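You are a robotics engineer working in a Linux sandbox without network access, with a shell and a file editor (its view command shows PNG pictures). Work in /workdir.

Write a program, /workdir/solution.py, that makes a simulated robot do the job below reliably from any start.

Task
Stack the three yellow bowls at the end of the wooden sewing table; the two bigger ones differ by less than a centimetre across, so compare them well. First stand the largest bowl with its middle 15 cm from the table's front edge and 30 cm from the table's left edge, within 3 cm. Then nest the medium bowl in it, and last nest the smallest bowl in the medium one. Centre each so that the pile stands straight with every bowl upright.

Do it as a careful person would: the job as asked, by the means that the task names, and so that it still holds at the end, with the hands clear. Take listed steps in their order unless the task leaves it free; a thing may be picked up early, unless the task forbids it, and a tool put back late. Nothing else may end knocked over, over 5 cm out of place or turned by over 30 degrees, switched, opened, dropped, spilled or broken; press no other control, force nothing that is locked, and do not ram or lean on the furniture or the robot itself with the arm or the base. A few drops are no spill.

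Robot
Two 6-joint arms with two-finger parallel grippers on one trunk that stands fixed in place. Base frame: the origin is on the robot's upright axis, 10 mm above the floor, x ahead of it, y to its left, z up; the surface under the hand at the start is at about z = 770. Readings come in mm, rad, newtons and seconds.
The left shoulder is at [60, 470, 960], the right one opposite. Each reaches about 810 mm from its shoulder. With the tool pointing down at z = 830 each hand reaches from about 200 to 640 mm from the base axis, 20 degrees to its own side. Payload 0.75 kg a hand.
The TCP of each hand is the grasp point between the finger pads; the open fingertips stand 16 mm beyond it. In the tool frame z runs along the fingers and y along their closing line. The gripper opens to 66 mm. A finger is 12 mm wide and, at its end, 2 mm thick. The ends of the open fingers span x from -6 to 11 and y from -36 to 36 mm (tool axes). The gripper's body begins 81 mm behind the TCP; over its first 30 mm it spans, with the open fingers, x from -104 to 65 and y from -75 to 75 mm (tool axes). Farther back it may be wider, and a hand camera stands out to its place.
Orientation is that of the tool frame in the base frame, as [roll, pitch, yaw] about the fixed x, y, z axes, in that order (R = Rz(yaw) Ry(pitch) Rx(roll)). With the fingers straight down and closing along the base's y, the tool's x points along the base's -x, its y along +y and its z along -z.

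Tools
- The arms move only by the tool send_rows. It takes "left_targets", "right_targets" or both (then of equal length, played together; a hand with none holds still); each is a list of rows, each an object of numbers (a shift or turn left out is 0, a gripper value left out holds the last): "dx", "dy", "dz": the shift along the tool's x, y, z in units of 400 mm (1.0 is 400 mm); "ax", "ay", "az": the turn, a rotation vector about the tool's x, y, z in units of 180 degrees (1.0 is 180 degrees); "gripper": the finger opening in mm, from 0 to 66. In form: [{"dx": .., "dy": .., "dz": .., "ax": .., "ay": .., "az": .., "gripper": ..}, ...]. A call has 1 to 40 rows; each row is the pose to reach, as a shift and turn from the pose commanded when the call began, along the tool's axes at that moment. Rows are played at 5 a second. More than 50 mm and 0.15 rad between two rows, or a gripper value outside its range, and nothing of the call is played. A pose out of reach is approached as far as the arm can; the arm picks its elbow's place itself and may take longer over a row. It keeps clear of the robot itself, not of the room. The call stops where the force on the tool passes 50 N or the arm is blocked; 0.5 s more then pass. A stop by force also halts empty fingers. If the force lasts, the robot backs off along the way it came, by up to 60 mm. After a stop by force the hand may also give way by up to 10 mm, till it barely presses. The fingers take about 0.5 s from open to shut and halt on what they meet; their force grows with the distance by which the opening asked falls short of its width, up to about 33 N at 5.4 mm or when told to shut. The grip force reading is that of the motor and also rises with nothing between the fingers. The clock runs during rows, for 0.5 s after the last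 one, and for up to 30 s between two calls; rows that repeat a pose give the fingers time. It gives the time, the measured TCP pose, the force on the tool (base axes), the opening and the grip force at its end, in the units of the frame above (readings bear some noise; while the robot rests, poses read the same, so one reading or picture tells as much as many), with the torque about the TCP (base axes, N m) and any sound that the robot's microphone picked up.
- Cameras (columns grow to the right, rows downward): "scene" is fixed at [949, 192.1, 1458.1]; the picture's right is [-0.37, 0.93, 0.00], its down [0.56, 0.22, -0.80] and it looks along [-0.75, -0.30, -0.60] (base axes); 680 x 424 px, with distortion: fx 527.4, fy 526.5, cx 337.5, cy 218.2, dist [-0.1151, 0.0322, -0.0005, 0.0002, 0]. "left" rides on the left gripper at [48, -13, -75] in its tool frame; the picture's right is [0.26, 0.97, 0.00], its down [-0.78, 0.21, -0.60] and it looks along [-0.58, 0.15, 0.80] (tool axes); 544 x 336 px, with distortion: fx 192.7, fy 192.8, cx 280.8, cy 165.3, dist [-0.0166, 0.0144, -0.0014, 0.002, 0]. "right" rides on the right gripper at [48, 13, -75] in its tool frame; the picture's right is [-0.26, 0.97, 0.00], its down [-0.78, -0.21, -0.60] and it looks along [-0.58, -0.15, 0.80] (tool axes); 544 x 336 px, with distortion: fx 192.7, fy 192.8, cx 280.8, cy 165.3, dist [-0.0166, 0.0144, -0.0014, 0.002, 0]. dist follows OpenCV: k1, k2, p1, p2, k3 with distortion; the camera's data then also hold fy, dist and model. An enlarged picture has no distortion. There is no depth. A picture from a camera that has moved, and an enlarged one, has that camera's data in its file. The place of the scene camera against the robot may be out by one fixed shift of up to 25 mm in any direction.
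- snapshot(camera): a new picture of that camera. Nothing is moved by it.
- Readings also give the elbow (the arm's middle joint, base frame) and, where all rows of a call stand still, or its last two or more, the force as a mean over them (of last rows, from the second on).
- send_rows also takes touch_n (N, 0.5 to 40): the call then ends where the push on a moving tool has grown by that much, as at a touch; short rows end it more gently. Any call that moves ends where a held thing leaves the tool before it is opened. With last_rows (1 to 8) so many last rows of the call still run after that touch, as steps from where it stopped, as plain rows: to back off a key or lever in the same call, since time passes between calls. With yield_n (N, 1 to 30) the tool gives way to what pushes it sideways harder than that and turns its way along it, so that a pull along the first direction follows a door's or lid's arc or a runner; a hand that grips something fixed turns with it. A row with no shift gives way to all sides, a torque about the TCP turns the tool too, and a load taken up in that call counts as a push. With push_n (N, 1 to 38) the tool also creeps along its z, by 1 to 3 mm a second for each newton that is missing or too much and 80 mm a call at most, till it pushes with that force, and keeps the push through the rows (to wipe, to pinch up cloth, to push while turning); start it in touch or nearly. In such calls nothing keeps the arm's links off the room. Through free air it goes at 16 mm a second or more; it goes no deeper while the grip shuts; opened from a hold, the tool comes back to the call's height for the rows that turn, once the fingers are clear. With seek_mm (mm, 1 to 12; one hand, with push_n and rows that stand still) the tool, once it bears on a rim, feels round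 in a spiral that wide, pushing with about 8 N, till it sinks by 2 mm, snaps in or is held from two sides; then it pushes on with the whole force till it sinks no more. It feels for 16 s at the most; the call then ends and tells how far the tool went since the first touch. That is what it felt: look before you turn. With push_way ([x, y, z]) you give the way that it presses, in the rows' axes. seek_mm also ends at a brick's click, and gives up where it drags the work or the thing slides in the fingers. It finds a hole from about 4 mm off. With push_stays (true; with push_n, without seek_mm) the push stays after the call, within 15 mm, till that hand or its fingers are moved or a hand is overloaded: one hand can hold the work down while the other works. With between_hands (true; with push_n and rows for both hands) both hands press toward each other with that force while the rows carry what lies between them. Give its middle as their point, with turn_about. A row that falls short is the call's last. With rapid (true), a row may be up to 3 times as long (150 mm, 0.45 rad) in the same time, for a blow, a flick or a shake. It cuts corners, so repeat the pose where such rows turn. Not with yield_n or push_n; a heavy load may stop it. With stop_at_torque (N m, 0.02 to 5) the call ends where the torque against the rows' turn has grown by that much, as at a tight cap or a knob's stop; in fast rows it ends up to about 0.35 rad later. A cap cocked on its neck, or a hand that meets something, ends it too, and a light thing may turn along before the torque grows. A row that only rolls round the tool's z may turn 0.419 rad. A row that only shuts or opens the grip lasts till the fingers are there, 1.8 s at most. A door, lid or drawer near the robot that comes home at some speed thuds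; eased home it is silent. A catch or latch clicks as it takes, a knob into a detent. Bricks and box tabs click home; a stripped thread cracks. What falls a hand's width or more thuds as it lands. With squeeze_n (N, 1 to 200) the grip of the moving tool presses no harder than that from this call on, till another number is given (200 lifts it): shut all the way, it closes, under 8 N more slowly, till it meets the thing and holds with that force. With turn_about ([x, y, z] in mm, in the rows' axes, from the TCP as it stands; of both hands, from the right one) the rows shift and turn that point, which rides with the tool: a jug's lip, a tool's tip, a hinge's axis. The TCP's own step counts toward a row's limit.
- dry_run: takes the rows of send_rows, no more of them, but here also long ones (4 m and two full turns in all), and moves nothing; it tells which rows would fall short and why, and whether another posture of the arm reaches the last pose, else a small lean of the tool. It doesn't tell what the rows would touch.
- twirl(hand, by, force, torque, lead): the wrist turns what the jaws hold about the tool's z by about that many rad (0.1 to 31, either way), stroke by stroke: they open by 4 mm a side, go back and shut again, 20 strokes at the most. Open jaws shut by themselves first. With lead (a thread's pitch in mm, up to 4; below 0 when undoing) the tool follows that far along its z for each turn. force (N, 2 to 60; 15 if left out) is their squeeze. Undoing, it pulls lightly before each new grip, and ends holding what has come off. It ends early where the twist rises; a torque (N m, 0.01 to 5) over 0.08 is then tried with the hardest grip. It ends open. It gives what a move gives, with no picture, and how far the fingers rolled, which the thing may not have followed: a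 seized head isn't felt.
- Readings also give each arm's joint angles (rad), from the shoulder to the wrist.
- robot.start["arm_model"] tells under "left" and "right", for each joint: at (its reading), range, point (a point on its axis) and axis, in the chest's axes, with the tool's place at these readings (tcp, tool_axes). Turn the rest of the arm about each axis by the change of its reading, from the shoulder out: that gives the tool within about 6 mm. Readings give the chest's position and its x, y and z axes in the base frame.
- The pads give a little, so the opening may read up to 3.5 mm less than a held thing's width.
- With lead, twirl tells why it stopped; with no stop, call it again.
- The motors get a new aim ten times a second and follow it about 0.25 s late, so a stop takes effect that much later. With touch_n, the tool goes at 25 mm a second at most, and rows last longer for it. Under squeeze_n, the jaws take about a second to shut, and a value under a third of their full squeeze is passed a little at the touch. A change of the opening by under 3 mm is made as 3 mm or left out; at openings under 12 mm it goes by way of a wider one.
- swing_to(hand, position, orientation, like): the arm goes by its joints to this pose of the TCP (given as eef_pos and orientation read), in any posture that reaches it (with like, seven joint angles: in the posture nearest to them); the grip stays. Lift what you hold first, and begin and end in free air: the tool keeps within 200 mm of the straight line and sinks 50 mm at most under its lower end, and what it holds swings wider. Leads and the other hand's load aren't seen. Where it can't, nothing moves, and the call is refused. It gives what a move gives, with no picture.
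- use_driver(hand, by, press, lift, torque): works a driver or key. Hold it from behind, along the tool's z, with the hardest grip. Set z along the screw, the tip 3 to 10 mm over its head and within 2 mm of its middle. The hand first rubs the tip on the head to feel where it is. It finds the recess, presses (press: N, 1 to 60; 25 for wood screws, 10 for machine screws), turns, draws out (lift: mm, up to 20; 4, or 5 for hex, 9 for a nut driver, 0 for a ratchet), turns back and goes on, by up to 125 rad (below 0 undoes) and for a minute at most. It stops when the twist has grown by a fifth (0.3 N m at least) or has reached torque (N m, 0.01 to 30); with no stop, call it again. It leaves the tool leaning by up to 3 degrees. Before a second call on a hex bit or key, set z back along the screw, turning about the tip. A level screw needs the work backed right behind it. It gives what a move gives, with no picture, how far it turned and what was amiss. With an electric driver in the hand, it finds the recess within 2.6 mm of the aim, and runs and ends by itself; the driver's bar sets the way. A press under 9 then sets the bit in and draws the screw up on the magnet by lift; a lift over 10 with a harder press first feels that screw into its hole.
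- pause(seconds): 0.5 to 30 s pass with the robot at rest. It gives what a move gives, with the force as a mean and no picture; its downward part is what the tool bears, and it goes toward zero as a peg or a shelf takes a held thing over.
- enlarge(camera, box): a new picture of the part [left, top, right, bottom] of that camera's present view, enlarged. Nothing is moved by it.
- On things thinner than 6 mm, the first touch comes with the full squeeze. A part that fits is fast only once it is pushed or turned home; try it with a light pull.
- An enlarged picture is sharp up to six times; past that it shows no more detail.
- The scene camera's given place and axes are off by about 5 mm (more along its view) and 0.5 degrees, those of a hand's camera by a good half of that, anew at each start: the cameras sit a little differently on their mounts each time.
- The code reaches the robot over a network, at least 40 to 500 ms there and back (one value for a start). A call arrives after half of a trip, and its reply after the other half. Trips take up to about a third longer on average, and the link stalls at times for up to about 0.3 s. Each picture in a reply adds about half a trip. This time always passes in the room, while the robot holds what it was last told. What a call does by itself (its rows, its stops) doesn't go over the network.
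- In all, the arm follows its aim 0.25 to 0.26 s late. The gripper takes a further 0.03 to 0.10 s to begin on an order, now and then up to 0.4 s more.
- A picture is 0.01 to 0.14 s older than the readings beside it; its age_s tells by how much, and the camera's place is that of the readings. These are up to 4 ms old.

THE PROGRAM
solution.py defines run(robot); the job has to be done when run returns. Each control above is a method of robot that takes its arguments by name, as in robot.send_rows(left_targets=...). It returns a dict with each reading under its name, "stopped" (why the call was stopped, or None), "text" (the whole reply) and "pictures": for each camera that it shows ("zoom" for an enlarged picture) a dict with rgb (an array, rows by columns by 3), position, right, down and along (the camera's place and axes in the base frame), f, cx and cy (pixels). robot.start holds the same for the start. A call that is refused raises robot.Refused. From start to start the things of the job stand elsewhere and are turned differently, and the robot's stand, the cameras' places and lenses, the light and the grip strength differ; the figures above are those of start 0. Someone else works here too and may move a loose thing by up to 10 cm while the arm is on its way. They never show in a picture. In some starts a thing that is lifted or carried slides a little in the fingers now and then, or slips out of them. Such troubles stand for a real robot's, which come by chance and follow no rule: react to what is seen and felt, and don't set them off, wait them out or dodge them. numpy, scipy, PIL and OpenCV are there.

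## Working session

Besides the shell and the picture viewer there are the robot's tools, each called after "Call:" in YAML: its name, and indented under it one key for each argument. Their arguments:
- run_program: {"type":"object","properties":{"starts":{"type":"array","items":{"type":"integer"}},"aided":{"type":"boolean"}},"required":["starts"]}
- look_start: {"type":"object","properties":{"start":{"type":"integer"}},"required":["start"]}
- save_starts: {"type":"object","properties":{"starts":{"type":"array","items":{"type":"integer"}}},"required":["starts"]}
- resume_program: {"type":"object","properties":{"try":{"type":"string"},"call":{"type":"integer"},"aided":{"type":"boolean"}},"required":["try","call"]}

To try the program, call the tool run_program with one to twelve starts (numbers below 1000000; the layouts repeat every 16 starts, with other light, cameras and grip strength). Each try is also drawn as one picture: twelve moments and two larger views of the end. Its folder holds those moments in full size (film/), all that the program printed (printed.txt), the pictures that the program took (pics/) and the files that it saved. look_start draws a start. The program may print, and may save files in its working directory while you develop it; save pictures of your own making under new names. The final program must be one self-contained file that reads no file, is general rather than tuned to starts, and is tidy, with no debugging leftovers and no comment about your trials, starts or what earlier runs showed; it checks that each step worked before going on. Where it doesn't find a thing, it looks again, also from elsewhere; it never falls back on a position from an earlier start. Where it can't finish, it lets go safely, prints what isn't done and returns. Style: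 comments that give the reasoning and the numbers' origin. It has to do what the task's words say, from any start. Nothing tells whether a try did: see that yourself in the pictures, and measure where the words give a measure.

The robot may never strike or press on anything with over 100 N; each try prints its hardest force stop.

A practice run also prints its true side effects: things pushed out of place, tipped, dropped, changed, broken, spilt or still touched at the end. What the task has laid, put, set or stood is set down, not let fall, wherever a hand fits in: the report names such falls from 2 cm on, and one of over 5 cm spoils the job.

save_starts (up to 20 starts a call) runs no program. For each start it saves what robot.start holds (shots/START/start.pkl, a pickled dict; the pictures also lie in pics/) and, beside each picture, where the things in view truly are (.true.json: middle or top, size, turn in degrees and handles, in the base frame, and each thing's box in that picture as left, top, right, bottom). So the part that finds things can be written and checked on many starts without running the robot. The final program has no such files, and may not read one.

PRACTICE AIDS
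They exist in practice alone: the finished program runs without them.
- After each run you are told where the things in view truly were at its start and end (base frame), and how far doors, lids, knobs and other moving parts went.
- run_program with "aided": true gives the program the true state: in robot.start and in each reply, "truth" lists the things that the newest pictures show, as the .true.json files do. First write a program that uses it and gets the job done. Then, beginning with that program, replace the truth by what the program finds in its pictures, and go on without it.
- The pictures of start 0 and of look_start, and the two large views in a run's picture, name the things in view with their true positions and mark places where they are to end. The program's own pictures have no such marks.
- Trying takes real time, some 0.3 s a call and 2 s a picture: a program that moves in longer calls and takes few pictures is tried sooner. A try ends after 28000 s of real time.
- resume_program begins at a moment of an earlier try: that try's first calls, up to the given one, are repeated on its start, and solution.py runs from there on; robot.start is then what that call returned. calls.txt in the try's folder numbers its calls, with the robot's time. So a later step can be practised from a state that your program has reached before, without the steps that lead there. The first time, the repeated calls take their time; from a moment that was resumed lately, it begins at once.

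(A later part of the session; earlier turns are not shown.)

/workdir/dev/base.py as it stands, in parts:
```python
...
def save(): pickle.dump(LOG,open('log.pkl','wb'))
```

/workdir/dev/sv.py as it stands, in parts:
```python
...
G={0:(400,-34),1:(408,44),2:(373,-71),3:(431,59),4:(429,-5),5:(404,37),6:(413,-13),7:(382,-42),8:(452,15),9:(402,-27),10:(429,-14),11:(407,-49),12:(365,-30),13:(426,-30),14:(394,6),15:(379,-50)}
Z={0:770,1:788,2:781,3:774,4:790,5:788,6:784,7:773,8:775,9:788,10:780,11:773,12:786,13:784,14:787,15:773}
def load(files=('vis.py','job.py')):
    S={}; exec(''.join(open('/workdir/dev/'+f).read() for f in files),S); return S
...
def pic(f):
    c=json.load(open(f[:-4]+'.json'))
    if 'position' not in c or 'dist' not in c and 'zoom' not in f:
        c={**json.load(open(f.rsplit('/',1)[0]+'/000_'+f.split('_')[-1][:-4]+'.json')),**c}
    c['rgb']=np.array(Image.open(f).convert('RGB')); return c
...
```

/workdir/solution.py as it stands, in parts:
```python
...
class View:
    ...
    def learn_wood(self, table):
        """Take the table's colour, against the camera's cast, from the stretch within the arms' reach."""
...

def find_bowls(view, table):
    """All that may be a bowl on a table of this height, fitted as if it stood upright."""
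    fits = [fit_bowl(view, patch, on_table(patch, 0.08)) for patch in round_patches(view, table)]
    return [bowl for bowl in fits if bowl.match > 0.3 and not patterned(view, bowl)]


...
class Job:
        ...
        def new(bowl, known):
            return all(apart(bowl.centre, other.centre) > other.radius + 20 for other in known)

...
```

Call:
run_program:
  starts: [712,716,717,718,719,720,721,722,723,724,725,726]

```text
start 712: the program ran to its end; ended at 149 s after 106 calls; force stops 0; side effects: none; picture: runs/063_start712/film.png
truly, at the start (base frame, mm): large bowl middle [512.0, -182.0, 821.0], turned 84.0 degrees; medium bowl middle [476.0, 222.0, 819.0], turned -68.0 degrees; small bowl middle [365.0, -146.0, 809.0], turned 84.0 degrees; marking chalk middle [601.0, -202.0, 779.0], turned -137.0 degrees; coat button middle [614.0, -263.0, 777.0], turned 107.0 degrees; pattern weight middle [610.0, -303.0, 794.0], turned 84.0 degrees; hem piece middle [638.0, -2.0, 775.0], its own corners [[713.0, -85.0, 776.0], [732.0, 52.0, 776.0], [567.0, 77.0, 776.0], [548.0, -60.0, 777.0]], 100% lying open
truly, at the end (base frame, mm): large bowl middle [452.0, 6.0, 821.0], turned 100.0 degrees; medium bowl middle [452.0, 6.0, 828.0], turned -79.0 degrees; small bowl middle [452.0, 10.0, 824.0], turned 69.0 degrees; pattern weight middle [597.0, -423.0, 794.0], turned 84.0 degrees; pattern weight middle [623.0, -365.0, 794.0], turned 84.0 degrees; tracing sheet middle [600.0, -584.0, 775.0], its own corners [[682.0, -663.0, 775.0], [696.0, -524.0, 775.0], [518.0, -505.0, 775.0], [503.0, -644.0, 776.0]], 100% lying open; pattern weight middle [610.0, -303.0, 794.0], turned 84.0 degrees; coat button middle [614.0, -263.0,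 777.0], turned 107.0 degrees
truly, parts that move: hand crank machine crank turns from 0 (shut) to 360 (open) degrees: 0 at the start, 0 to 0 on the way, 0 at the end; hand crank machine bobbin drawer slides from 0 (shut) to 55 (open) mm: 0 at the start, 0 to 0 on the way, 0 at the end; hand crank machine needle bar slides from 0 (shut) to 24 (open) mm: 0 at the start, 0 to 0 on the way, 0 at the end; light pad key slides from 0 (shut) to 3 (open) mm: -0 at the start, -0 to -0 on the way, -0 at the end
Done: the three bowls stand nested at their place.

start 716: the program ran to its end; ended at 185 s after 142 calls; force stops 0; side effects: none; picture: runs/063_start716/film.png
truly, at the start (base frame, mm): large bowl middle [445.0, -220.0, 830.0], turned 90.0 degrees; sewing table top top [474.0, -1130.0, 786.0], turned -90.0 degrees; medium bowl middle [351.0, 174.0, 828.0], turned 154.0 degrees; small bowl middle [288.0, -182.0, 819.0], turned 176.0 degrees; marking chalk middle [536.0, -231.0, 790.0], turned -131.0 degrees; coat button middle [555.0, -289.0, 788.0], turned 113.0 degrees; pattern weight middle [555.0, -330.0, 805.0], turned 90.0 degrees; pattern weight middle [575.0, -390.0, 805.0], turned 90.0 degrees; hem piece middle [552.0, -28.0, 786.0], its own corners [[635.0, -102.0, 786.0], [639.0, 36.0, 787.0], [472.0, 43.0, 787.0], [468.0, -94.0, 787.0]], 100% lying open; pattern weight middle [555.0, -450.0, 805.0], turned 90.0 degrees; thread spool middle [775.0, -181.0, 1073.0], turned -177.0 degrees; hand crank machine crank middle [775.0, -335.0, 992.0], turned to 0.0 degrees (shut 0.0, open 360.0)
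truly, at the end (base frame, mm): large bowl middle [366.0, -31.0, 830.0], turned 112.0 degrees; sewing table top top [474.0, -1130.0, 786.0], turned -90.0 degrees; medium bowl middle [366.0, -31.0, 838.0], turned 132.0 degrees; small bowl middle [367.0, -27.0, 834.0], turned 94.0 degrees; pattern weight middle [555.0, -450.0, 805.0], turned 90.0 degrees; pattern weight middle [555.0, -330.0, 805.0], turned 90.0 degrees; pattern weight middle [575.0, -390.0, 805.0], turned 90.0 degrees; coat button middle [555.0, -289.0, 788.0], turned 113.0 degrees; marking chalk middle [536.0, -231.0, 790.0], turned -131.0 degrees; tracing sheet middle [574.0, -610.0, 786.0], its own corners [[664.0, -681.0, 786.0], [665.0, -541.0, 786.0], [485.0, -540.0, 786.0], [484.0, -680.0, 786.0]], 100% lying open
truly, parts that move: hand crank machine crank turns from 0 (shut) to 360 (open) degrees: 0 at the start, 0 to 0 on the way, 0 at the end; hand crank machine bobbin drawer slides from 0 (shut) to 55 (open) mm: 0 at the start, 0 to 0 on the way, 0 at the end; light pad key slides from 0 (shut) to 3 (open) mm: -0 at the start, -0 to -0 on the way, -0 at the end
Setback: the bowl has slid toward the fingertips.
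Setback: the bowl has slid toward the fingertips.
Done: the three bowls stand nested at their place.

start 717: the program ran to its end; ended at 188 s after 142 calls; force stops 0; side effects: none; picture: runs/063_start717/film.png
truly, at the start (base frame, mm): large bowl middle [528.0, -210.0, 829.0], turned 97.0 degrees; medium bowl middle [383.0, 158.0, 827.0], turned -151.0 degrees; small bowl middle [373.0, -262.0, 818.0], turned -167.0 degrees; marking chalk middle [620.0, -210.0, 788.0], turned -124.0 degrees; hem piece middle [612.0, -6.0, 784.0], its own corners [[703.0, -70.0, 785.0], [691.0, 67.0, 785.0], [525.0, 55.0, 785.0], [537.0, -82.0, 786.0]], 100% lying open; coat button middle [645.0, -266.0, 786.0], turned 120.0 degrees
truly, at the end (base frame, mm): large bowl middle [415.0, -17.0, 829.0], turned 89.0 degrees; sewing table top top [662.0, -1110.0, 784.0], turned -83.0 degrees; medium bowl middle [416.0, -17.0, 836.0], turned 167.0 degrees; small bowl middle [417.0, -13.0, 832.0], turned 160.0 degrees; pattern weight middle [664.0, -425.0, 803.0], turned 97.0 degrees; pattern weight middle [650.0, -306.0, 803.0], turned 97.0 degrees; pattern weight middle [677.0, -364.0, 803.0], turned 97.0 degrees; coat button middle [645.0, -266.0, 786.0], turned 120.0 degrees
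truly, parts that move: hand crank machine crank turns from 0 (shut) to 360 (open) degrees: 0 at the start, 0 to 0 on the way, 0 at the end; hand crank machine bobbin drawer slides from 0 (shut) to 55 (open) mm: 0 at the start, 0 to 0 on the way, 0 at the end; hand crank machine presser foot slides from 0 (shut) to 13 (open) mm: 0 at the start, 0 to 0 on the way, 0 at the end
Setback: the bowl is not where it was seen last.
Done: the three bowls stand nested at their place.

start 718: the program ran to its end; ended at 157 s after 106 calls; force stops 0; side effects: none; picture: runs/063_start718/film.png
truly, at the start (base frame, mm): large bowl middle [488.0, -178.0, 831.0], turned 93.0 degrees; sewing table top top [568.0, -1085.0, 787.0], turned -87.0 degrees; medium bowl middle [376.0, 204.0, 829.0], turned -152.0 degrees; small bowl middle [321.0, -161.0, 820.0], turned 71.0 degrees; marking chalk middle [574.0, -179.0, 791.0], turned -127.0 degrees; coat button middle [602.0, -240.0, 789.0], turned 116.0 degrees; pattern weight middle [604.0, -282.0, 806.0], turned 93.0 degrees; hem piece middle [584.0, 20.0, 787.0], its own corners [[672.0, -49.0, 787.0], [668.0, 88.0, 788.0], [501.0, 86.0, 788.0], [505.0, -51.0, 788.0]], 100% lying open; pattern weight middle [627.0, -341.0, 806.0], turned 93.0 degrees
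truly, at the end (base frame, mm): large bowl middle [402.0, 15.0, 831.0], turned 120.0 degrees; sewing table top top [568.0, -1085.0, 787.0], turned -87.0 degrees; medium bowl middle [402.0, 15.0, 838.0], turned -162.0 degrees; small bowl middle [403.0, 17.0, 834.0], turned 20.0 degrees; pattern weight middle [611.0, -402.0, 806.0], turned 93.0 degrees; pattern weight middle [627.0, -341.0, 806.0], turned 93.0 degrees; pattern weight middle [604.0, -282.0, 806.0], turned 93.0 degrees; tracing sheet middle [639.0, -560.0, 787.0], its own corners [[733.0, -625.0, 787.0], [725.0, -486.0, 787.0], [546.0, -495.0, 787.0], [553.0, -635.0, 787.0]], 100% lying open; coat button middle [602.0, -240.0, 789.0], turned 116.0 degrees; marking chalk middle [574.0, -179.0, 791.0], turned -127.0 degrees
truly, parts that move: hand crank machine crank turns from 0 (shut) to 360 (open) degrees: 0 at the start, 0 to 0 on the way, 0 at the end; hand crank machine bobbin drawer slides from 0 (shut) to 55 (open) mm: 0 at the start, 0 to 0 on the way, 0 at the end; light pad key slides from 0 (shut) to 3 (open) mm: -0 at the start, -0 to -0 on the way, -0 at the end; hand crank machine needle bar slides from 0 (shut) to 24 (open) mm: 0 at the start, 0 to 0 on the way, 0 at the end; hand crank machine feed dog slides from -3 (shut) to 3 (open) mm: 0 at the start, 0 to 0 on the way, 0 at the end; hand crank machine foot lever turns from 0 (shut) to 50 (open) degrees: 0 at the start, 0 to 0 on the way, 0 at the end; hand crank machine presser foot slides from 0 (shut) to 13 (open) mm: 0 at the start, 0 to 0 on the way, 0 at the end
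Done: the three bowls stand nested at their place.

start 719: the program ran to its end; ended at 190 s after 136 calls; force stops 0; side effects: none; picture: runs/063_start719/film.png
truly, at the start (base frame, mm): large bowl middle [463.0, -238.0, 818.0], turned 91.0 degrees; medium bowl middle [350.0, 137.0, 816.0], turned -151.0 degrees; small bowl middle [313.0, -220.0, 806.0], turned 91.0 degrees; marking chalk middle [554.0, -247.0, 777.0], turned -130.0 degrees; coat button middle [574.0, -304.0, 776.0], turned 114.0 degrees; pattern weight middle [574.0, -347.0, 792.0], turned 91.0 degrees; hem piece middle [567.0, -44.0, 774.0], its own corners [[651.0, -117.0, 774.0], [653.0, 21.0, 774.0], [486.0, 26.0, 774.0], [484.0, -112.0, 775.0]], 100% lying open; pattern weight middle [595.0, -406.0, 792.0], turned 91.0 degrees; pattern weight middle [576.0, -467.0, 792.0], turned 91.0 degrees
truly, at the end (base frame, mm): large bowl middle [376.0, -44.0, 818.0], turned 138.0 degrees; sewing table top top [506.0, -1148.0, 773.0], turned -89.0 degrees; medium bowl middle [376.0, -44.0, 824.0], turned -145.0 degrees; small bowl middle [378.0, -42.0, 821.0], turned 59.0 degrees; pattern weight middle [576.0, -467.0, 792.0], turned 91.0 degrees; pattern weight middle [574.0, -347.0, 792.0], turned 91.0 degrees; pattern weight middle [595.0, -406.0, 792.0], turned 91.0 degrees; coat button middle [574.0, -304.0, 776.0], turned 114.0 degrees; marking chalk middle [554.0, -247.0, 777.0], turned -130.0 degrees; tracing sheet middle [598.0, -626.0, 773.0], its own corners [[689.0, -695.0, 773.0], [687.0, -555.0, 773.0], [507.0, -558.0, 773.0], [509.0, -697.0, 774.0]], 100% lying open
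truly, parts that move: hand crank machine crank turns from 0 (shut) to 360 (open) degrees: 0 at the start, 0 to 0 on the way, 0 at the end; hand crank machine bobbin drawer slides from 0 (shut) to 55 (open) mm: 0 at the start, 0 to 0 on the way, 0 at the end; light pad key slides from 0 (shut) to 3 (open) mm: -0 at the start, -0 to -0 on the way, -0 at the end
Setback: the bowl is not where it was seen last.
Done: the three bowls stand nested at their place.

start 720: the program ran to its end; ended at 128 s after 101 calls; force stops 0; side effects: none; picture: runs/063_start720/film.png
truly, at the start (base frame, mm): large bowl middle [476.0, -225.0, 816.0], turned 89.0 degrees; sewing table top top [485.0, -1136.0, 770.0], turned -91.0 degrees; medium bowl middle [402.0, 156.0, 814.0], turned -141.0 degrees; small bowl middle [315.0, -245.0, 804.0], turned 105.0 degrees; marking chalk middle [567.0, -238.0, 774.0], turned 48.0 degrees; coat button middle [584.0, -298.0, 772.0], turned 112.0 degrees; pattern weight middle [583.0, -338.0, 789.0], turned 89.0 degrees; pattern weight middle [602.0, -399.0, 789.0], turned 89.0 degrees; hem piece middle [587.0, -36.0, 771.0], its own corners [[669.0, -111.0, 771.0], [675.0, 26.0, 771.0], [509.0, 37.0, 771.0], [502.0, -100.0, 772.0]], 100% lying open; pattern weight middle [581.0, -458.0, 789.0], turned 89.0 degrees; presser feet drawer middle [421.0, 26.0, 625.0], slid to 55.1 (shut 0.0, open 328.0)
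truly, at the end (base frame, mm): large bowl middle [399.0, -34.0, 816.0], turned 91.0 degrees; sewing table top top [485.0, -1136.0, 770.0], turned -91.0 degrees; medium bowl middle [399.0, -34.0, 823.0], turned -140.0 degrees; small bowl middle [397.0, -37.0, 819.0], turned 65.0 degrees; pattern weight middle [581.0, -458.0, 789.0], turned 89.0 degrees; pattern weight middle [583.0, -338.0, 789.0], turned 89.0 degrees; pattern weight middle [602.0, -399.0, 789.0], turned 89.0 degrees; coat button middle [584.0, -298.0, 772.0], turned 112.0 degrees; marking chalk middle [567.0, -238.0, 774.0], turned 48.0 degrees; tracing sheet middle [597.0, -618.0, 770.0], its own corners [[685.0, -691.0, 770.0], [688.0, -551.0, 770.0], [508.0, -546.0, 770.0], [505.0, -686.0, 771.0]], 100% lying open
truly, parts that move: presser feet drawer slides from 0 (shut) to 328 (open) mm: 55.1 at the start, 55.1 to 55.1 on the way, 55.1 at the end; hand crank machine crank turns from 0 (shut) to 360 (open) degrees: 0 at the start, 0 to 0 on the way, 0 at the end; light pad key slides from 0 (shut) to 3 (open) mm: -0 at the start, -0 to -0 on the way, -0 at the end; hand crank machine bobbin drawer slides from 0 (shut) to 55 (open) mm: 0 at the start, 0 to 0 on the way, 0 at the end; hand crank machine foot lever turns from 0 (shut) to 50 (open) degrees: 0 at the start, 0 to 0 on the way, 0 at the end; hand crank machine needle bar slides from 0 (shut) to 24 (open) mm: 0 at the start, 0 to 0 on the way, 0 at the end; hand crank machine feed dog slides from -3 (shut) to 3 (open) mm: 0 at the start, 0 to 0 on the way, 0 at the end; hand crank machine presser foot slides from 0 (shut) to 13 (open) mm: 0 at the start, 0 to 0 on the way, 0 at the end
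Done: the three bowls stand nested at their place.

start 721: the program ran to its end; ended at 203 s after 139 calls; force stops 0; side effects: none; picture: runs/063_start721/film.png
truly, at the start (base frame, mm): large bowl middle [504.0, -138.0, 832.0], turned 95.0 degrees; sewing table top top [612.0, -1042.0, 788.0], turned -85.0 degrees; medium bowl middle [383.0, 243.0, 830.0], turned -1.0 degrees; small bowl middle [339.0, -162.0, 821.0], turned 122.0 degrees; marking chalk middle [596.0, -141.0, 792.0], turned -126.0 degrees; hem piece middle [594.0, 63.0, 789.0], its own corners [[683.0, -4.0, 789.0], [675.0, 134.0, 790.0], [508.0, 127.0, 790.0], [516.0, -11.0, 790.0]], 100% lying open; coat button middle [620.0, -196.0, 791.0], turned -62.0 degrees; pattern weight middle [623.0, -238.0, 807.0], turned 95.0 degrees; pattern weight middle [648.0, -296.0, 807.0], turned 95.0 degrees
truly, at the end (base frame, mm): large bowl middle [406.0, 51.0, 832.0], turned 122.0 degrees; sewing table top top [612.0, -1042.0, 788.0], turned -85.0 degrees; medium bowl middle [406.0, 51.0, 839.0], turned -7.0 degrees; small bowl middle [409.0, 54.0, 835.0], turned 69.0 degrees; pattern weight middle [634.0, -358.0, 807.0], turned 95.0 degrees; pattern weight middle [648.0, -296.0, 807.0], turned 95.0 degrees; tracing sheet middle [667.0, -516.0, 789.0], its own corners [[763.0, -578.0, 789.0], [751.0, -438.0, 789.0], [572.0, -454.0, 789.0], [584.0, -593.0, 789.0]], 100% lying open; pattern weight middle [623.0, -238.0, 807.0], turned 95.0 degrees
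truly, parts that move: hand crank machine crank turns from 0 (shut) to 360 (open) degrees: 0 at the start, 0 to 0 on the way, 0 at the end; light pad key slides from 0 (shut) to 3 (open) mm: -0 at the start, -0 to -0 on the way, -0 at the end; hand crank machine bobbin drawer slides from 0 (shut) to 55 (open) mm: 0 at the start, 0 to 0 on the way, 0 at the end; hand crank machine needle bar slides from 0 (shut) to 24 (open) mm: 0 at the start, 0 to 0 on the way, 0 at the end; hand crank machine foot lever turns from 0 (shut) to 50 (open) degrees: 0 at the start, 0 to 0 on the way, 0 at the end
Setback: the bowl is not where it was seen last.
Done: the three bowls stand nested at their place.

start 722: the program ran to its end; ended at 164 s after 128 calls; force stops 0; side effects: none; picture: runs/063_start722/film.png
truly, at the start (base frame, mm): large bowl middle [448.0, -263.0, 826.0], turned 88.0 degrees; sewing table top top [451.0, -1173.0, 781.0], turned -92.0 degrees; medium bowl middle [358.0, 126.0, 824.0], turned -3.0 degrees; small bowl middle [299.0, -238.0, 815.0], turned 88.0 degrees; marking chalk middle [539.0, -276.0, 785.0], turned -132.0 degrees; coat button middle [556.0, -334.0, 784.0], turned 112.0 degrees; hem piece middle [561.0, -73.0, 782.0], its own corners [[642.0, -150.0, 782.0], [649.0, -12.0, 782.0], [483.0, 0.0, 782.0], [475.0, -138.0, 783.0]], 100% lying open; pattern weight middle [555.0, -376.0, 800.0], turned 88.0 degrees; pattern weight middle [573.0, -437.0, 800.0], turned 88.0 degrees; presser feet drawer middle [416.0, -12.0, 637.0], slid to 33.3 (shut 0.0, open 328.0)
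truly, at the end (base frame, mm): large bowl middle [369.0, -71.0, 826.0], turned 119.0 degrees; sewing table top top [451.0, -1173.0, 781.0], turned -92.0 degrees; medium bowl middle [369.0, -70.0, 833.0], turned -10.0 degrees; small bowl middle [371.0, -67.0, 829.0], turned 65.0 degrees; pattern weight middle [551.0, -496.0, 800.0], turned 88.0 degrees; pattern weight middle [555.0, -376.0, 800.0], turned 88.0 degrees; pattern weight middle [573.0, -437.0, 800.0], turned 88.0 degrees; coat button middle [556.0, -334.0, 784.0], turned 112.0 degrees; marking chalk middle [539.0, -276.0, 785.0], turned -132.0 degrees; tracing sheet middle [567.0, -656.0, 782.0], its own corners [[654.0, -729.0, 781.0], [659.0, -589.0, 781.0], [479.0, -584.0, 781.0], [475.0, -724.0, 782.0]], 100% lying open
truly, parts that move: presser feet drawer slides from 0 (shut) to 328 (open) mm: 33.3 at the start, 33.3 to 33.3 on the way, 33.3 at the end; hand crank machine crank turns from 0 (shut) to 360 (open) degrees: 0 at the start, 0 to 0 on the way, 0 at the end; hand crank machine bobbin drawer slides from 0 (shut) to 55 (open) mm: 0 at the start, 0 to 0 on the way, 0 at the end; light pad key slides from 0 (shut) to 3 (open) mm: -0 at the start, -0 to -0 on the way, -0 at the end; hand crank machine needle bar slides from 0 (shut) to 24 (open) mm: 0 at the start, 0 to 0 on the way, 0 at the end; hand crank machine feed dog slides from -3 (shut) to 3 (open) mm: 0 at the start, 0 to 0 on the way, 0 at the end; hand crank machine presser foot slides from 0 (shut) to 13 (open) mm: 0 at the start, 0 to 0 on the way, 0 at the end
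Setback: the bowl is not where it was seen last.
Done: the three bowls stand nested at their place.

start 723: the program ran to its end; ended at 225 s after 155 calls; force stops 0; side effects: none; picture: runs/063_start723/film.png
truly, at the start (base frame, mm): large bowl middle [532.0, -122.0, 818.0], turned 95.0 degrees; sewing table top top [641.0, -1026.0, 774.0], turned -85.0 degrees; medium bowl middle [394.0, 255.0, 816.0], turned 126.0 degrees; small bowl middle [368.0, -194.0, 807.0], turned -148.0 degrees; marking chalk middle [617.0, -121.0, 778.0], turned -126.0 degrees; hem piece middle [621.0, 79.0, 775.0], its own corners [[711.0, 12.0, 775.0], [702.0, 150.0, 776.0], [535.0, 142.0, 775.0], [544.0, 5.0, 776.0]], 100% lying open; coat button middle [647.0, -182.0, 777.0], turned 119.0 degrees; pattern weight middle [651.0, -222.0, 793.0], turned 95.0 degrees
truly, at the end (base frame, mm): large bowl middle [435.0, 63.0, 818.0], turned 92.0 degrees; sewing table top top [641.0, -1026.0, 774.0], turned -85.0 degrees; medium bowl middle [435.0, 63.0, 825.0], turned 118.0 degrees; small bowl middle [438.0, 65.0, 821.0], turned 169.0 degrees; pattern weight middle [661.0, -342.0, 793.0], turned 95.0 degrees
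truly, parts that move: hand crank machine crank turns from 0 (shut) to 360 (open) degrees: 0 at the start, 0 to 0 on the way, 0 at the end; hand crank machine bobbin drawer slides from 0 (shut) to 55 (open) mm: 0 at the start, 0 to 0 on the way, 0 at the end; hand crank machine foot lever turns from 0 (shut) to 50 (open) degrees: 0 at the start, 0 to 0 on the way, 0 at the end; hand crank machine presser foot slides from 0 (shut) to 13 (open) mm: 0 at the start, 0 to 0 on the way, 0 at the end
Setback: the bowl is not where it was seen last.
Done: the three bowls stand nested at their place.

start 724: the program ran to its end; ended at 161 s after 99 calls; force stops 0; side effects: none; picture: runs/063_start724/film.png
truly, at the start (base frame, mm): large bowl middle [493.0, -201.0, 833.0], turned 85.0 degrees; medium bowl middle [434.0, 200.0, 831.0], turned -60.0 degrees; small bowl middle [336.0, -181.0, 822.0], turned 3.0 degrees; marking chalk middle [583.0, -219.0, 794.0], turned -135.0 degrees; coat button middle [597.0, -279.0, 792.0], turned -72.0 degrees; pattern weight middle [593.0, -320.0, 809.0], turned 85.0 degrees; hem piece middle [616.0, -18.0, 790.0], its own corners [[693.0, -99.0, 790.0], [708.0, 38.0, 791.0], [542.0, 59.0, 791.0], [527.0, -77.0, 792.0]], 100% lying open; pattern weight middle [608.0, -381.0, 809.0], turned 85.0 degrees
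truly, at the end (base frame, mm): large bowl middle [435.0, -10.0, 833.0], turned 104.0 degrees; medium bowl middle [435.0, -10.0, 840.0], turned -76.0 degrees; small bowl middle [437.0, -7.0, 836.0], turned -31.0 degrees; pattern weight middle [583.0, -439.0, 809.0], turned 85.0 degrees; pattern weight middle [608.0, -381.0, 809.0], turned 85.0 degrees; pattern weight middle [593.0, -320.0, 809.0], turned 85.0 degrees; tracing sheet middle [589.0, -600.0, 790.0], its own corners [[673.0, -678.0, 790.0], [685.0, -538.0, 790.0], [506.0, -523.0, 790.0], [494.0, -662.0, 790.0]], 100% lying open; coat button middle [597.0, -279.0, 792.0], turned -72.0 degrees; marking chalk middle [583.0, -219.0, 794.0], turned -135.0 degrees
truly, parts that move: hand crank machine crank turns from 0 (shut) to 360 (open) degrees: 0 at the start, 0 to 0 on the way, 0 at the end; hand crank machine bobbin drawer slides from 0 (shut) to 55 (open) mm: 0 at the start, 0 to 0 on the way, 0 at the end; hand crank machine needle bar slides from 0 (shut) to 24 (open) mm: 0 at the start, 0 to 0 on the way, 0 at the end; hand crank machine foot lever turns from 0 (shut) to 50 (open) degrees: 0 at the start, 0 to 0 on the way, 0 at the end; light pad key slides from 0 (shut) to 3 (open) mm: -0 at the start, -0 to -0 on the way, -0 at the end
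Done: the three bowls stand nested at their place.

start 725: the program ran to its end; ended at 182 s after 112 calls; force stops 0; side effects: none; picture: runs/063_start725/film.png
truly, at the start (base frame, mm): large bowl middle [487.0, -152.0, 834.0], turned 91.0 degrees; medium bowl middle [377.0, 230.0, 832.0], turned 109.0 degrees; small bowl middle [322.0, -202.0, 822.0], turned -104.0 degrees; quilt square middle [605.0, -757.0, 789.0], its own corners [[680.0, -834.0, 790.0], [681.0, -687.0, 789.0], [534.0, -682.0, 789.0], [533.0, -829.0, 789.0]], 100% lying open; tracing sheet middle [625.0, -539.0, 789.0], its own corners [[716.0, -608.0, 788.0], [713.0, -468.0, 788.0], [533.0, -471.0, 788.0], [536.0, -611.0, 789.0]], 100% lying open; quilt square middle [608.0, -937.0, 789.0], its own corners [[683.0, -1014.0, 789.0], [685.0, -867.0, 789.0], [538.0, -862.0, 789.0], [536.0, -1009.0, 789.0]], 100% lying open
truly, at the end (base frame, mm): large bowl middle [404.0, 42.0, 834.0], turned 78.0 degrees; medium bowl middle [404.0, 42.0, 841.0], turned 104.0 degrees; small bowl middle [406.0, 42.0, 837.0], turned -110.0 degrees
truly, parts that move: hand crank machine crank turns from 0 (shut) to 360 (open) degrees: 0 at the start, 0 to 0 on the way, 0 at the end; hand crank machine bobbin drawer slides from 0 (shut) to 55 (open) mm: 0 at the start, 0 to 0 on the way, 0 at the end; hand crank machine needle bar slides from 0 (shut) to 24 (open) mm: 0 at the start, 0 to 0 on the way, 0 at the end; hand crank machine foot lever turns from 0 (shut) to 50 (open) degrees: 0 at the start, 0 to 0 on the way, 0 at the end; hand crank machine presser foot slides from 0 (shut) to 13 (open) mm: 0 at the start, 0 to 0 on the way, 0 at the end; light pad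 key slides from 0 (shut) to 3 (open) mm: -0 at the start, -0 to -0 on the way, -0 at the end
Setback: the bowl is not where it was seen last.
Done: the three bowls stand nested at their place.

start 726: the program ran to its end; ended at 135 s after 114 calls; force stops 0; side effects: none; picture: runs/063_start726/film.png
truly, at the start (base frame, mm): large bowl middle [473.0, -211.0, 829.0], turned 84.0 degrees; medium bowl middle [442.0, 195.0, 827.0], turned -168.0 degrees; small bowl middle [322.0, -179.0, 818.0], turned 87.0 degrees; marking chalk middle [562.0, -231.0, 788.0], turned 43.0 degrees; coat button middle [574.0, -292.0, 787.0], turned -73.0 degrees; pattern weight middle [570.0, -332.0, 803.0], turned 84.0 degrees; hem piece middle [600.0, -31.0, 785.0], its own corners [[674.0, -114.0, 785.0], [693.0, 23.0, 786.0], [528.0, 48.0, 786.0], [509.0, -88.0, 786.0]], 100% lying open
truly, at the end (base frame, mm): large bowl middle [416.0, -16.0, 829.0], turned 95.0 degrees; medium bowl middle [416.0, -16.0, 836.0], turned 173.0 degrees; small bowl middle [419.0, -13.0, 832.0], turned 69.0 degrees; pattern weight middle [557.0, -451.0, 803.0], turned 84.0 degrees; pattern weight middle [583.0, -394.0, 803.0], turned 84.0 degrees; pattern weight middle [570.0, -332.0, 803.0], turned 84.0 degrees; tracing sheet middle [559.0, -613.0, 785.0], its own corners [[641.0, -692.0, 785.0], [656.0, -553.0, 785.0], [477.0, -533.0, 785.0], [462.0, -672.0, 785.0]], 100% lying open; coat button middle [574.0, -292.0, 787.0], turned -73.0 degrees; marking chalk middle [562.0, -231.0, 788.0], turned 43.0 degrees
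truly, parts that move: hand crank machine crank turns from 0 (shut) to 360 (open) degrees: 0 at the start, 0 to 0 on the way, 0 at the end; hand crank machine bobbin drawer slides from 0 (shut) to 55 (open) mm: 0 at the start, 0 to 0 on the way, 0 at the end; hand crank machine needle bar slides from 0 (shut) to 24 (open) mm: 0 at the start, 0 to 0 on the way, 0 at the end; hand crank machine foot lever turns from 0 (shut) to 50 (open) degrees: 0 at the start, 0 to 0 on the way, 0 at the end; hand crank machine feed dog slides from -3 (shut) to 3 (open) mm: 0 at the start, 0 to 0 on the way, 0 at the end; light pad key slides from 0 (shut) to 3 (open) mm: -0 at the start, -0 to -0 on the way, -0 at the end
Setback: the bowl is not where it was seen last.
Done: the three bowls stand nested at their place.
```

```bash
cd /workdir/dev; python3 - <<'E'
from sv import *
from PIL import ImageDraw
S=load()
R={712:(452,6),716:(366,-31),717:(415,-17),718:(402,15),719:(376,-44),720:(399,-34),721:(406,51),722:(369,-71),723:(435,63),724:(435,-10),725:(404,42),726:(416,-16)}
print({s:round(float(np.hypot(*np.subtract(l,G[s%16])))) for s,l in R.items()})
for s in (716,717,719,721,722,723,725,726):
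    print(s,end=': '); last=None
    for f in sorted(glob.glob(f'/workdir/runs/063_start{s}/pics/*scene.png'))[1:]:
        v=S['View'](pic(f)); v.learn_wood(Z[s%16]); b=sorted((b for b in S['find_bowls'](v,Z[s%16]) if b.match>.7),key=lambda b:-b.radius)
        cur=np.array([[*x.centre[:2],x.radius] for x in b]).round().astype(int).reshape(-1,3)
        if last is not None and len(last):
            for c in cur:
                if np.abs(last-c)[:,:2].max(1).min()>6:
                    o=last[np.argmin(np.abs(last[:,2]-c[2]))]; print(f[-13:-10],'R%d'%c[2],o[:2].tolist(),'->',c[:2].tolist(),end='; ')
            if len(cur)!=len(last): print(f[-13:-10],'n=%d'%len(cur),end='; ')
        last=cur
    print()
W,H=320,200
im=Image.new('RGB',(4*W,3*H))
for i,(s,l) in enumerate(R.items()):
    for f in sorted(glob.glob(f'../runs/063_start{s}/pics/*zoom*.png'))[::-1]:
        c=json.load(open(f[:-4]+'.json')); d=np.array([*l,830.])-c['position']; z=d@c['along']
        t=Image.open(f); u,v=c['cx']+c['f']*(d@c['right'])/z,c['cy']+c['f']*(d@c['down'])/z
        if .2<u/t.width<.8 and .1<v/t.height<.9: break
    t=t.convert('RGB').resize((W,H)); ImageDraw.Draw(t).text((4,4),f'{s}',fill='red'); im.paste(t,(i%4*W,i//4*H))
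im.save('ends063.png')
E
cd ..; cmp solution.py runs/063_start726/solution.py && echo "solution.py is the tested file"; grep -nE "print\(|open\(|truth|pickle" solution.py
```

```text
{712: 9, 716: 1, 717: 17, 718: 12, 719: 7, 720: 1, 721: 7, 722: 4, 723: 6, 724: 8, 725: 5, 726: 4}
716: 054 R75 [444, -233] -> [360, -39]; 087 n=2; 167 n=1; 
717: 054 R78 [506, -237] -> [399, -36]; 080 R78 [399, -36] -> [400, -44]; 093 R73 [360, 144] -> [421, 177]; 134 n=2; 165 R78 [398, -44] -> [393, -37]; 165 n=1; 
719: 039 R75 [467, -249] -> [452, -324]; 068 R75 [452, -324] -> [368, -39]; 094 R75 [368, -39] -> [379, -51]; 130 R73 [379, -51] -> [372, -54]; 130 n=2; 160 n=1; 
721: 039 R74 [490, -166] -> [457, -228]; 098 R75 [457, -228] -> [388, 26]; 130 n=2; 163 n=1; 
722: 038 R75 [438, -283] -> [422, -331]; 086 R75 [422, -331] -> [356, -84]; 118 n=2; 148 n=1; 
723: 042 R72 [509, -132] -> [477, -194]; 088 R72 [477, -194] -> [411, 64]; 115 R73 [411, 64] -> [408, 57]; 146 R74 [408, 57] -> [415, 60]; 146 n=2; 180 n=1; 
725: 055 R77 [492, -146] -> [407, 50]; 089 n=2; 101 R58 [326, -196] -> [352, -258]; 135 n=1; 
726: 056 R78 [444, -211] -> [381, -7]; 070 R73 [408, 213] -> [466, 178]; 103 n=2; 134 n=1; 
solution.py is the tested file
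1147:                print("Done: the three bowls stand nested at their place.")
1151:            print(f"Setback: {trouble}.")
1161:            print(f"The {arm.name} hand is not clear: {trouble}.")
1162:    print(f"Not done: {job.undone}.")
```

View /workdir/dev/ends063.png

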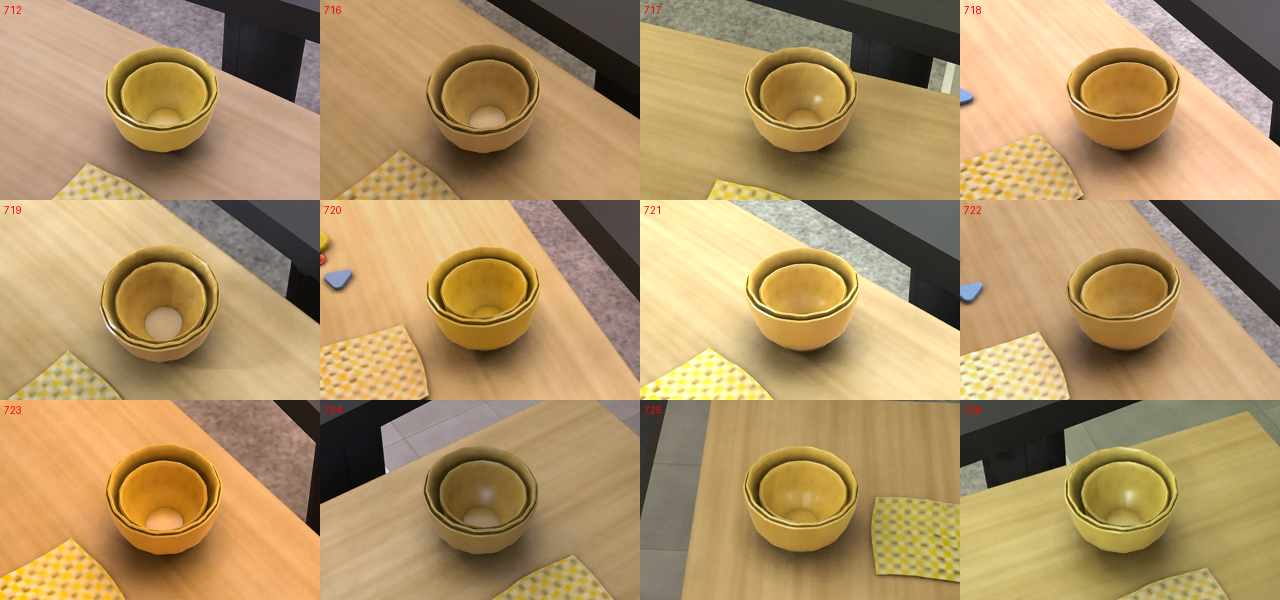

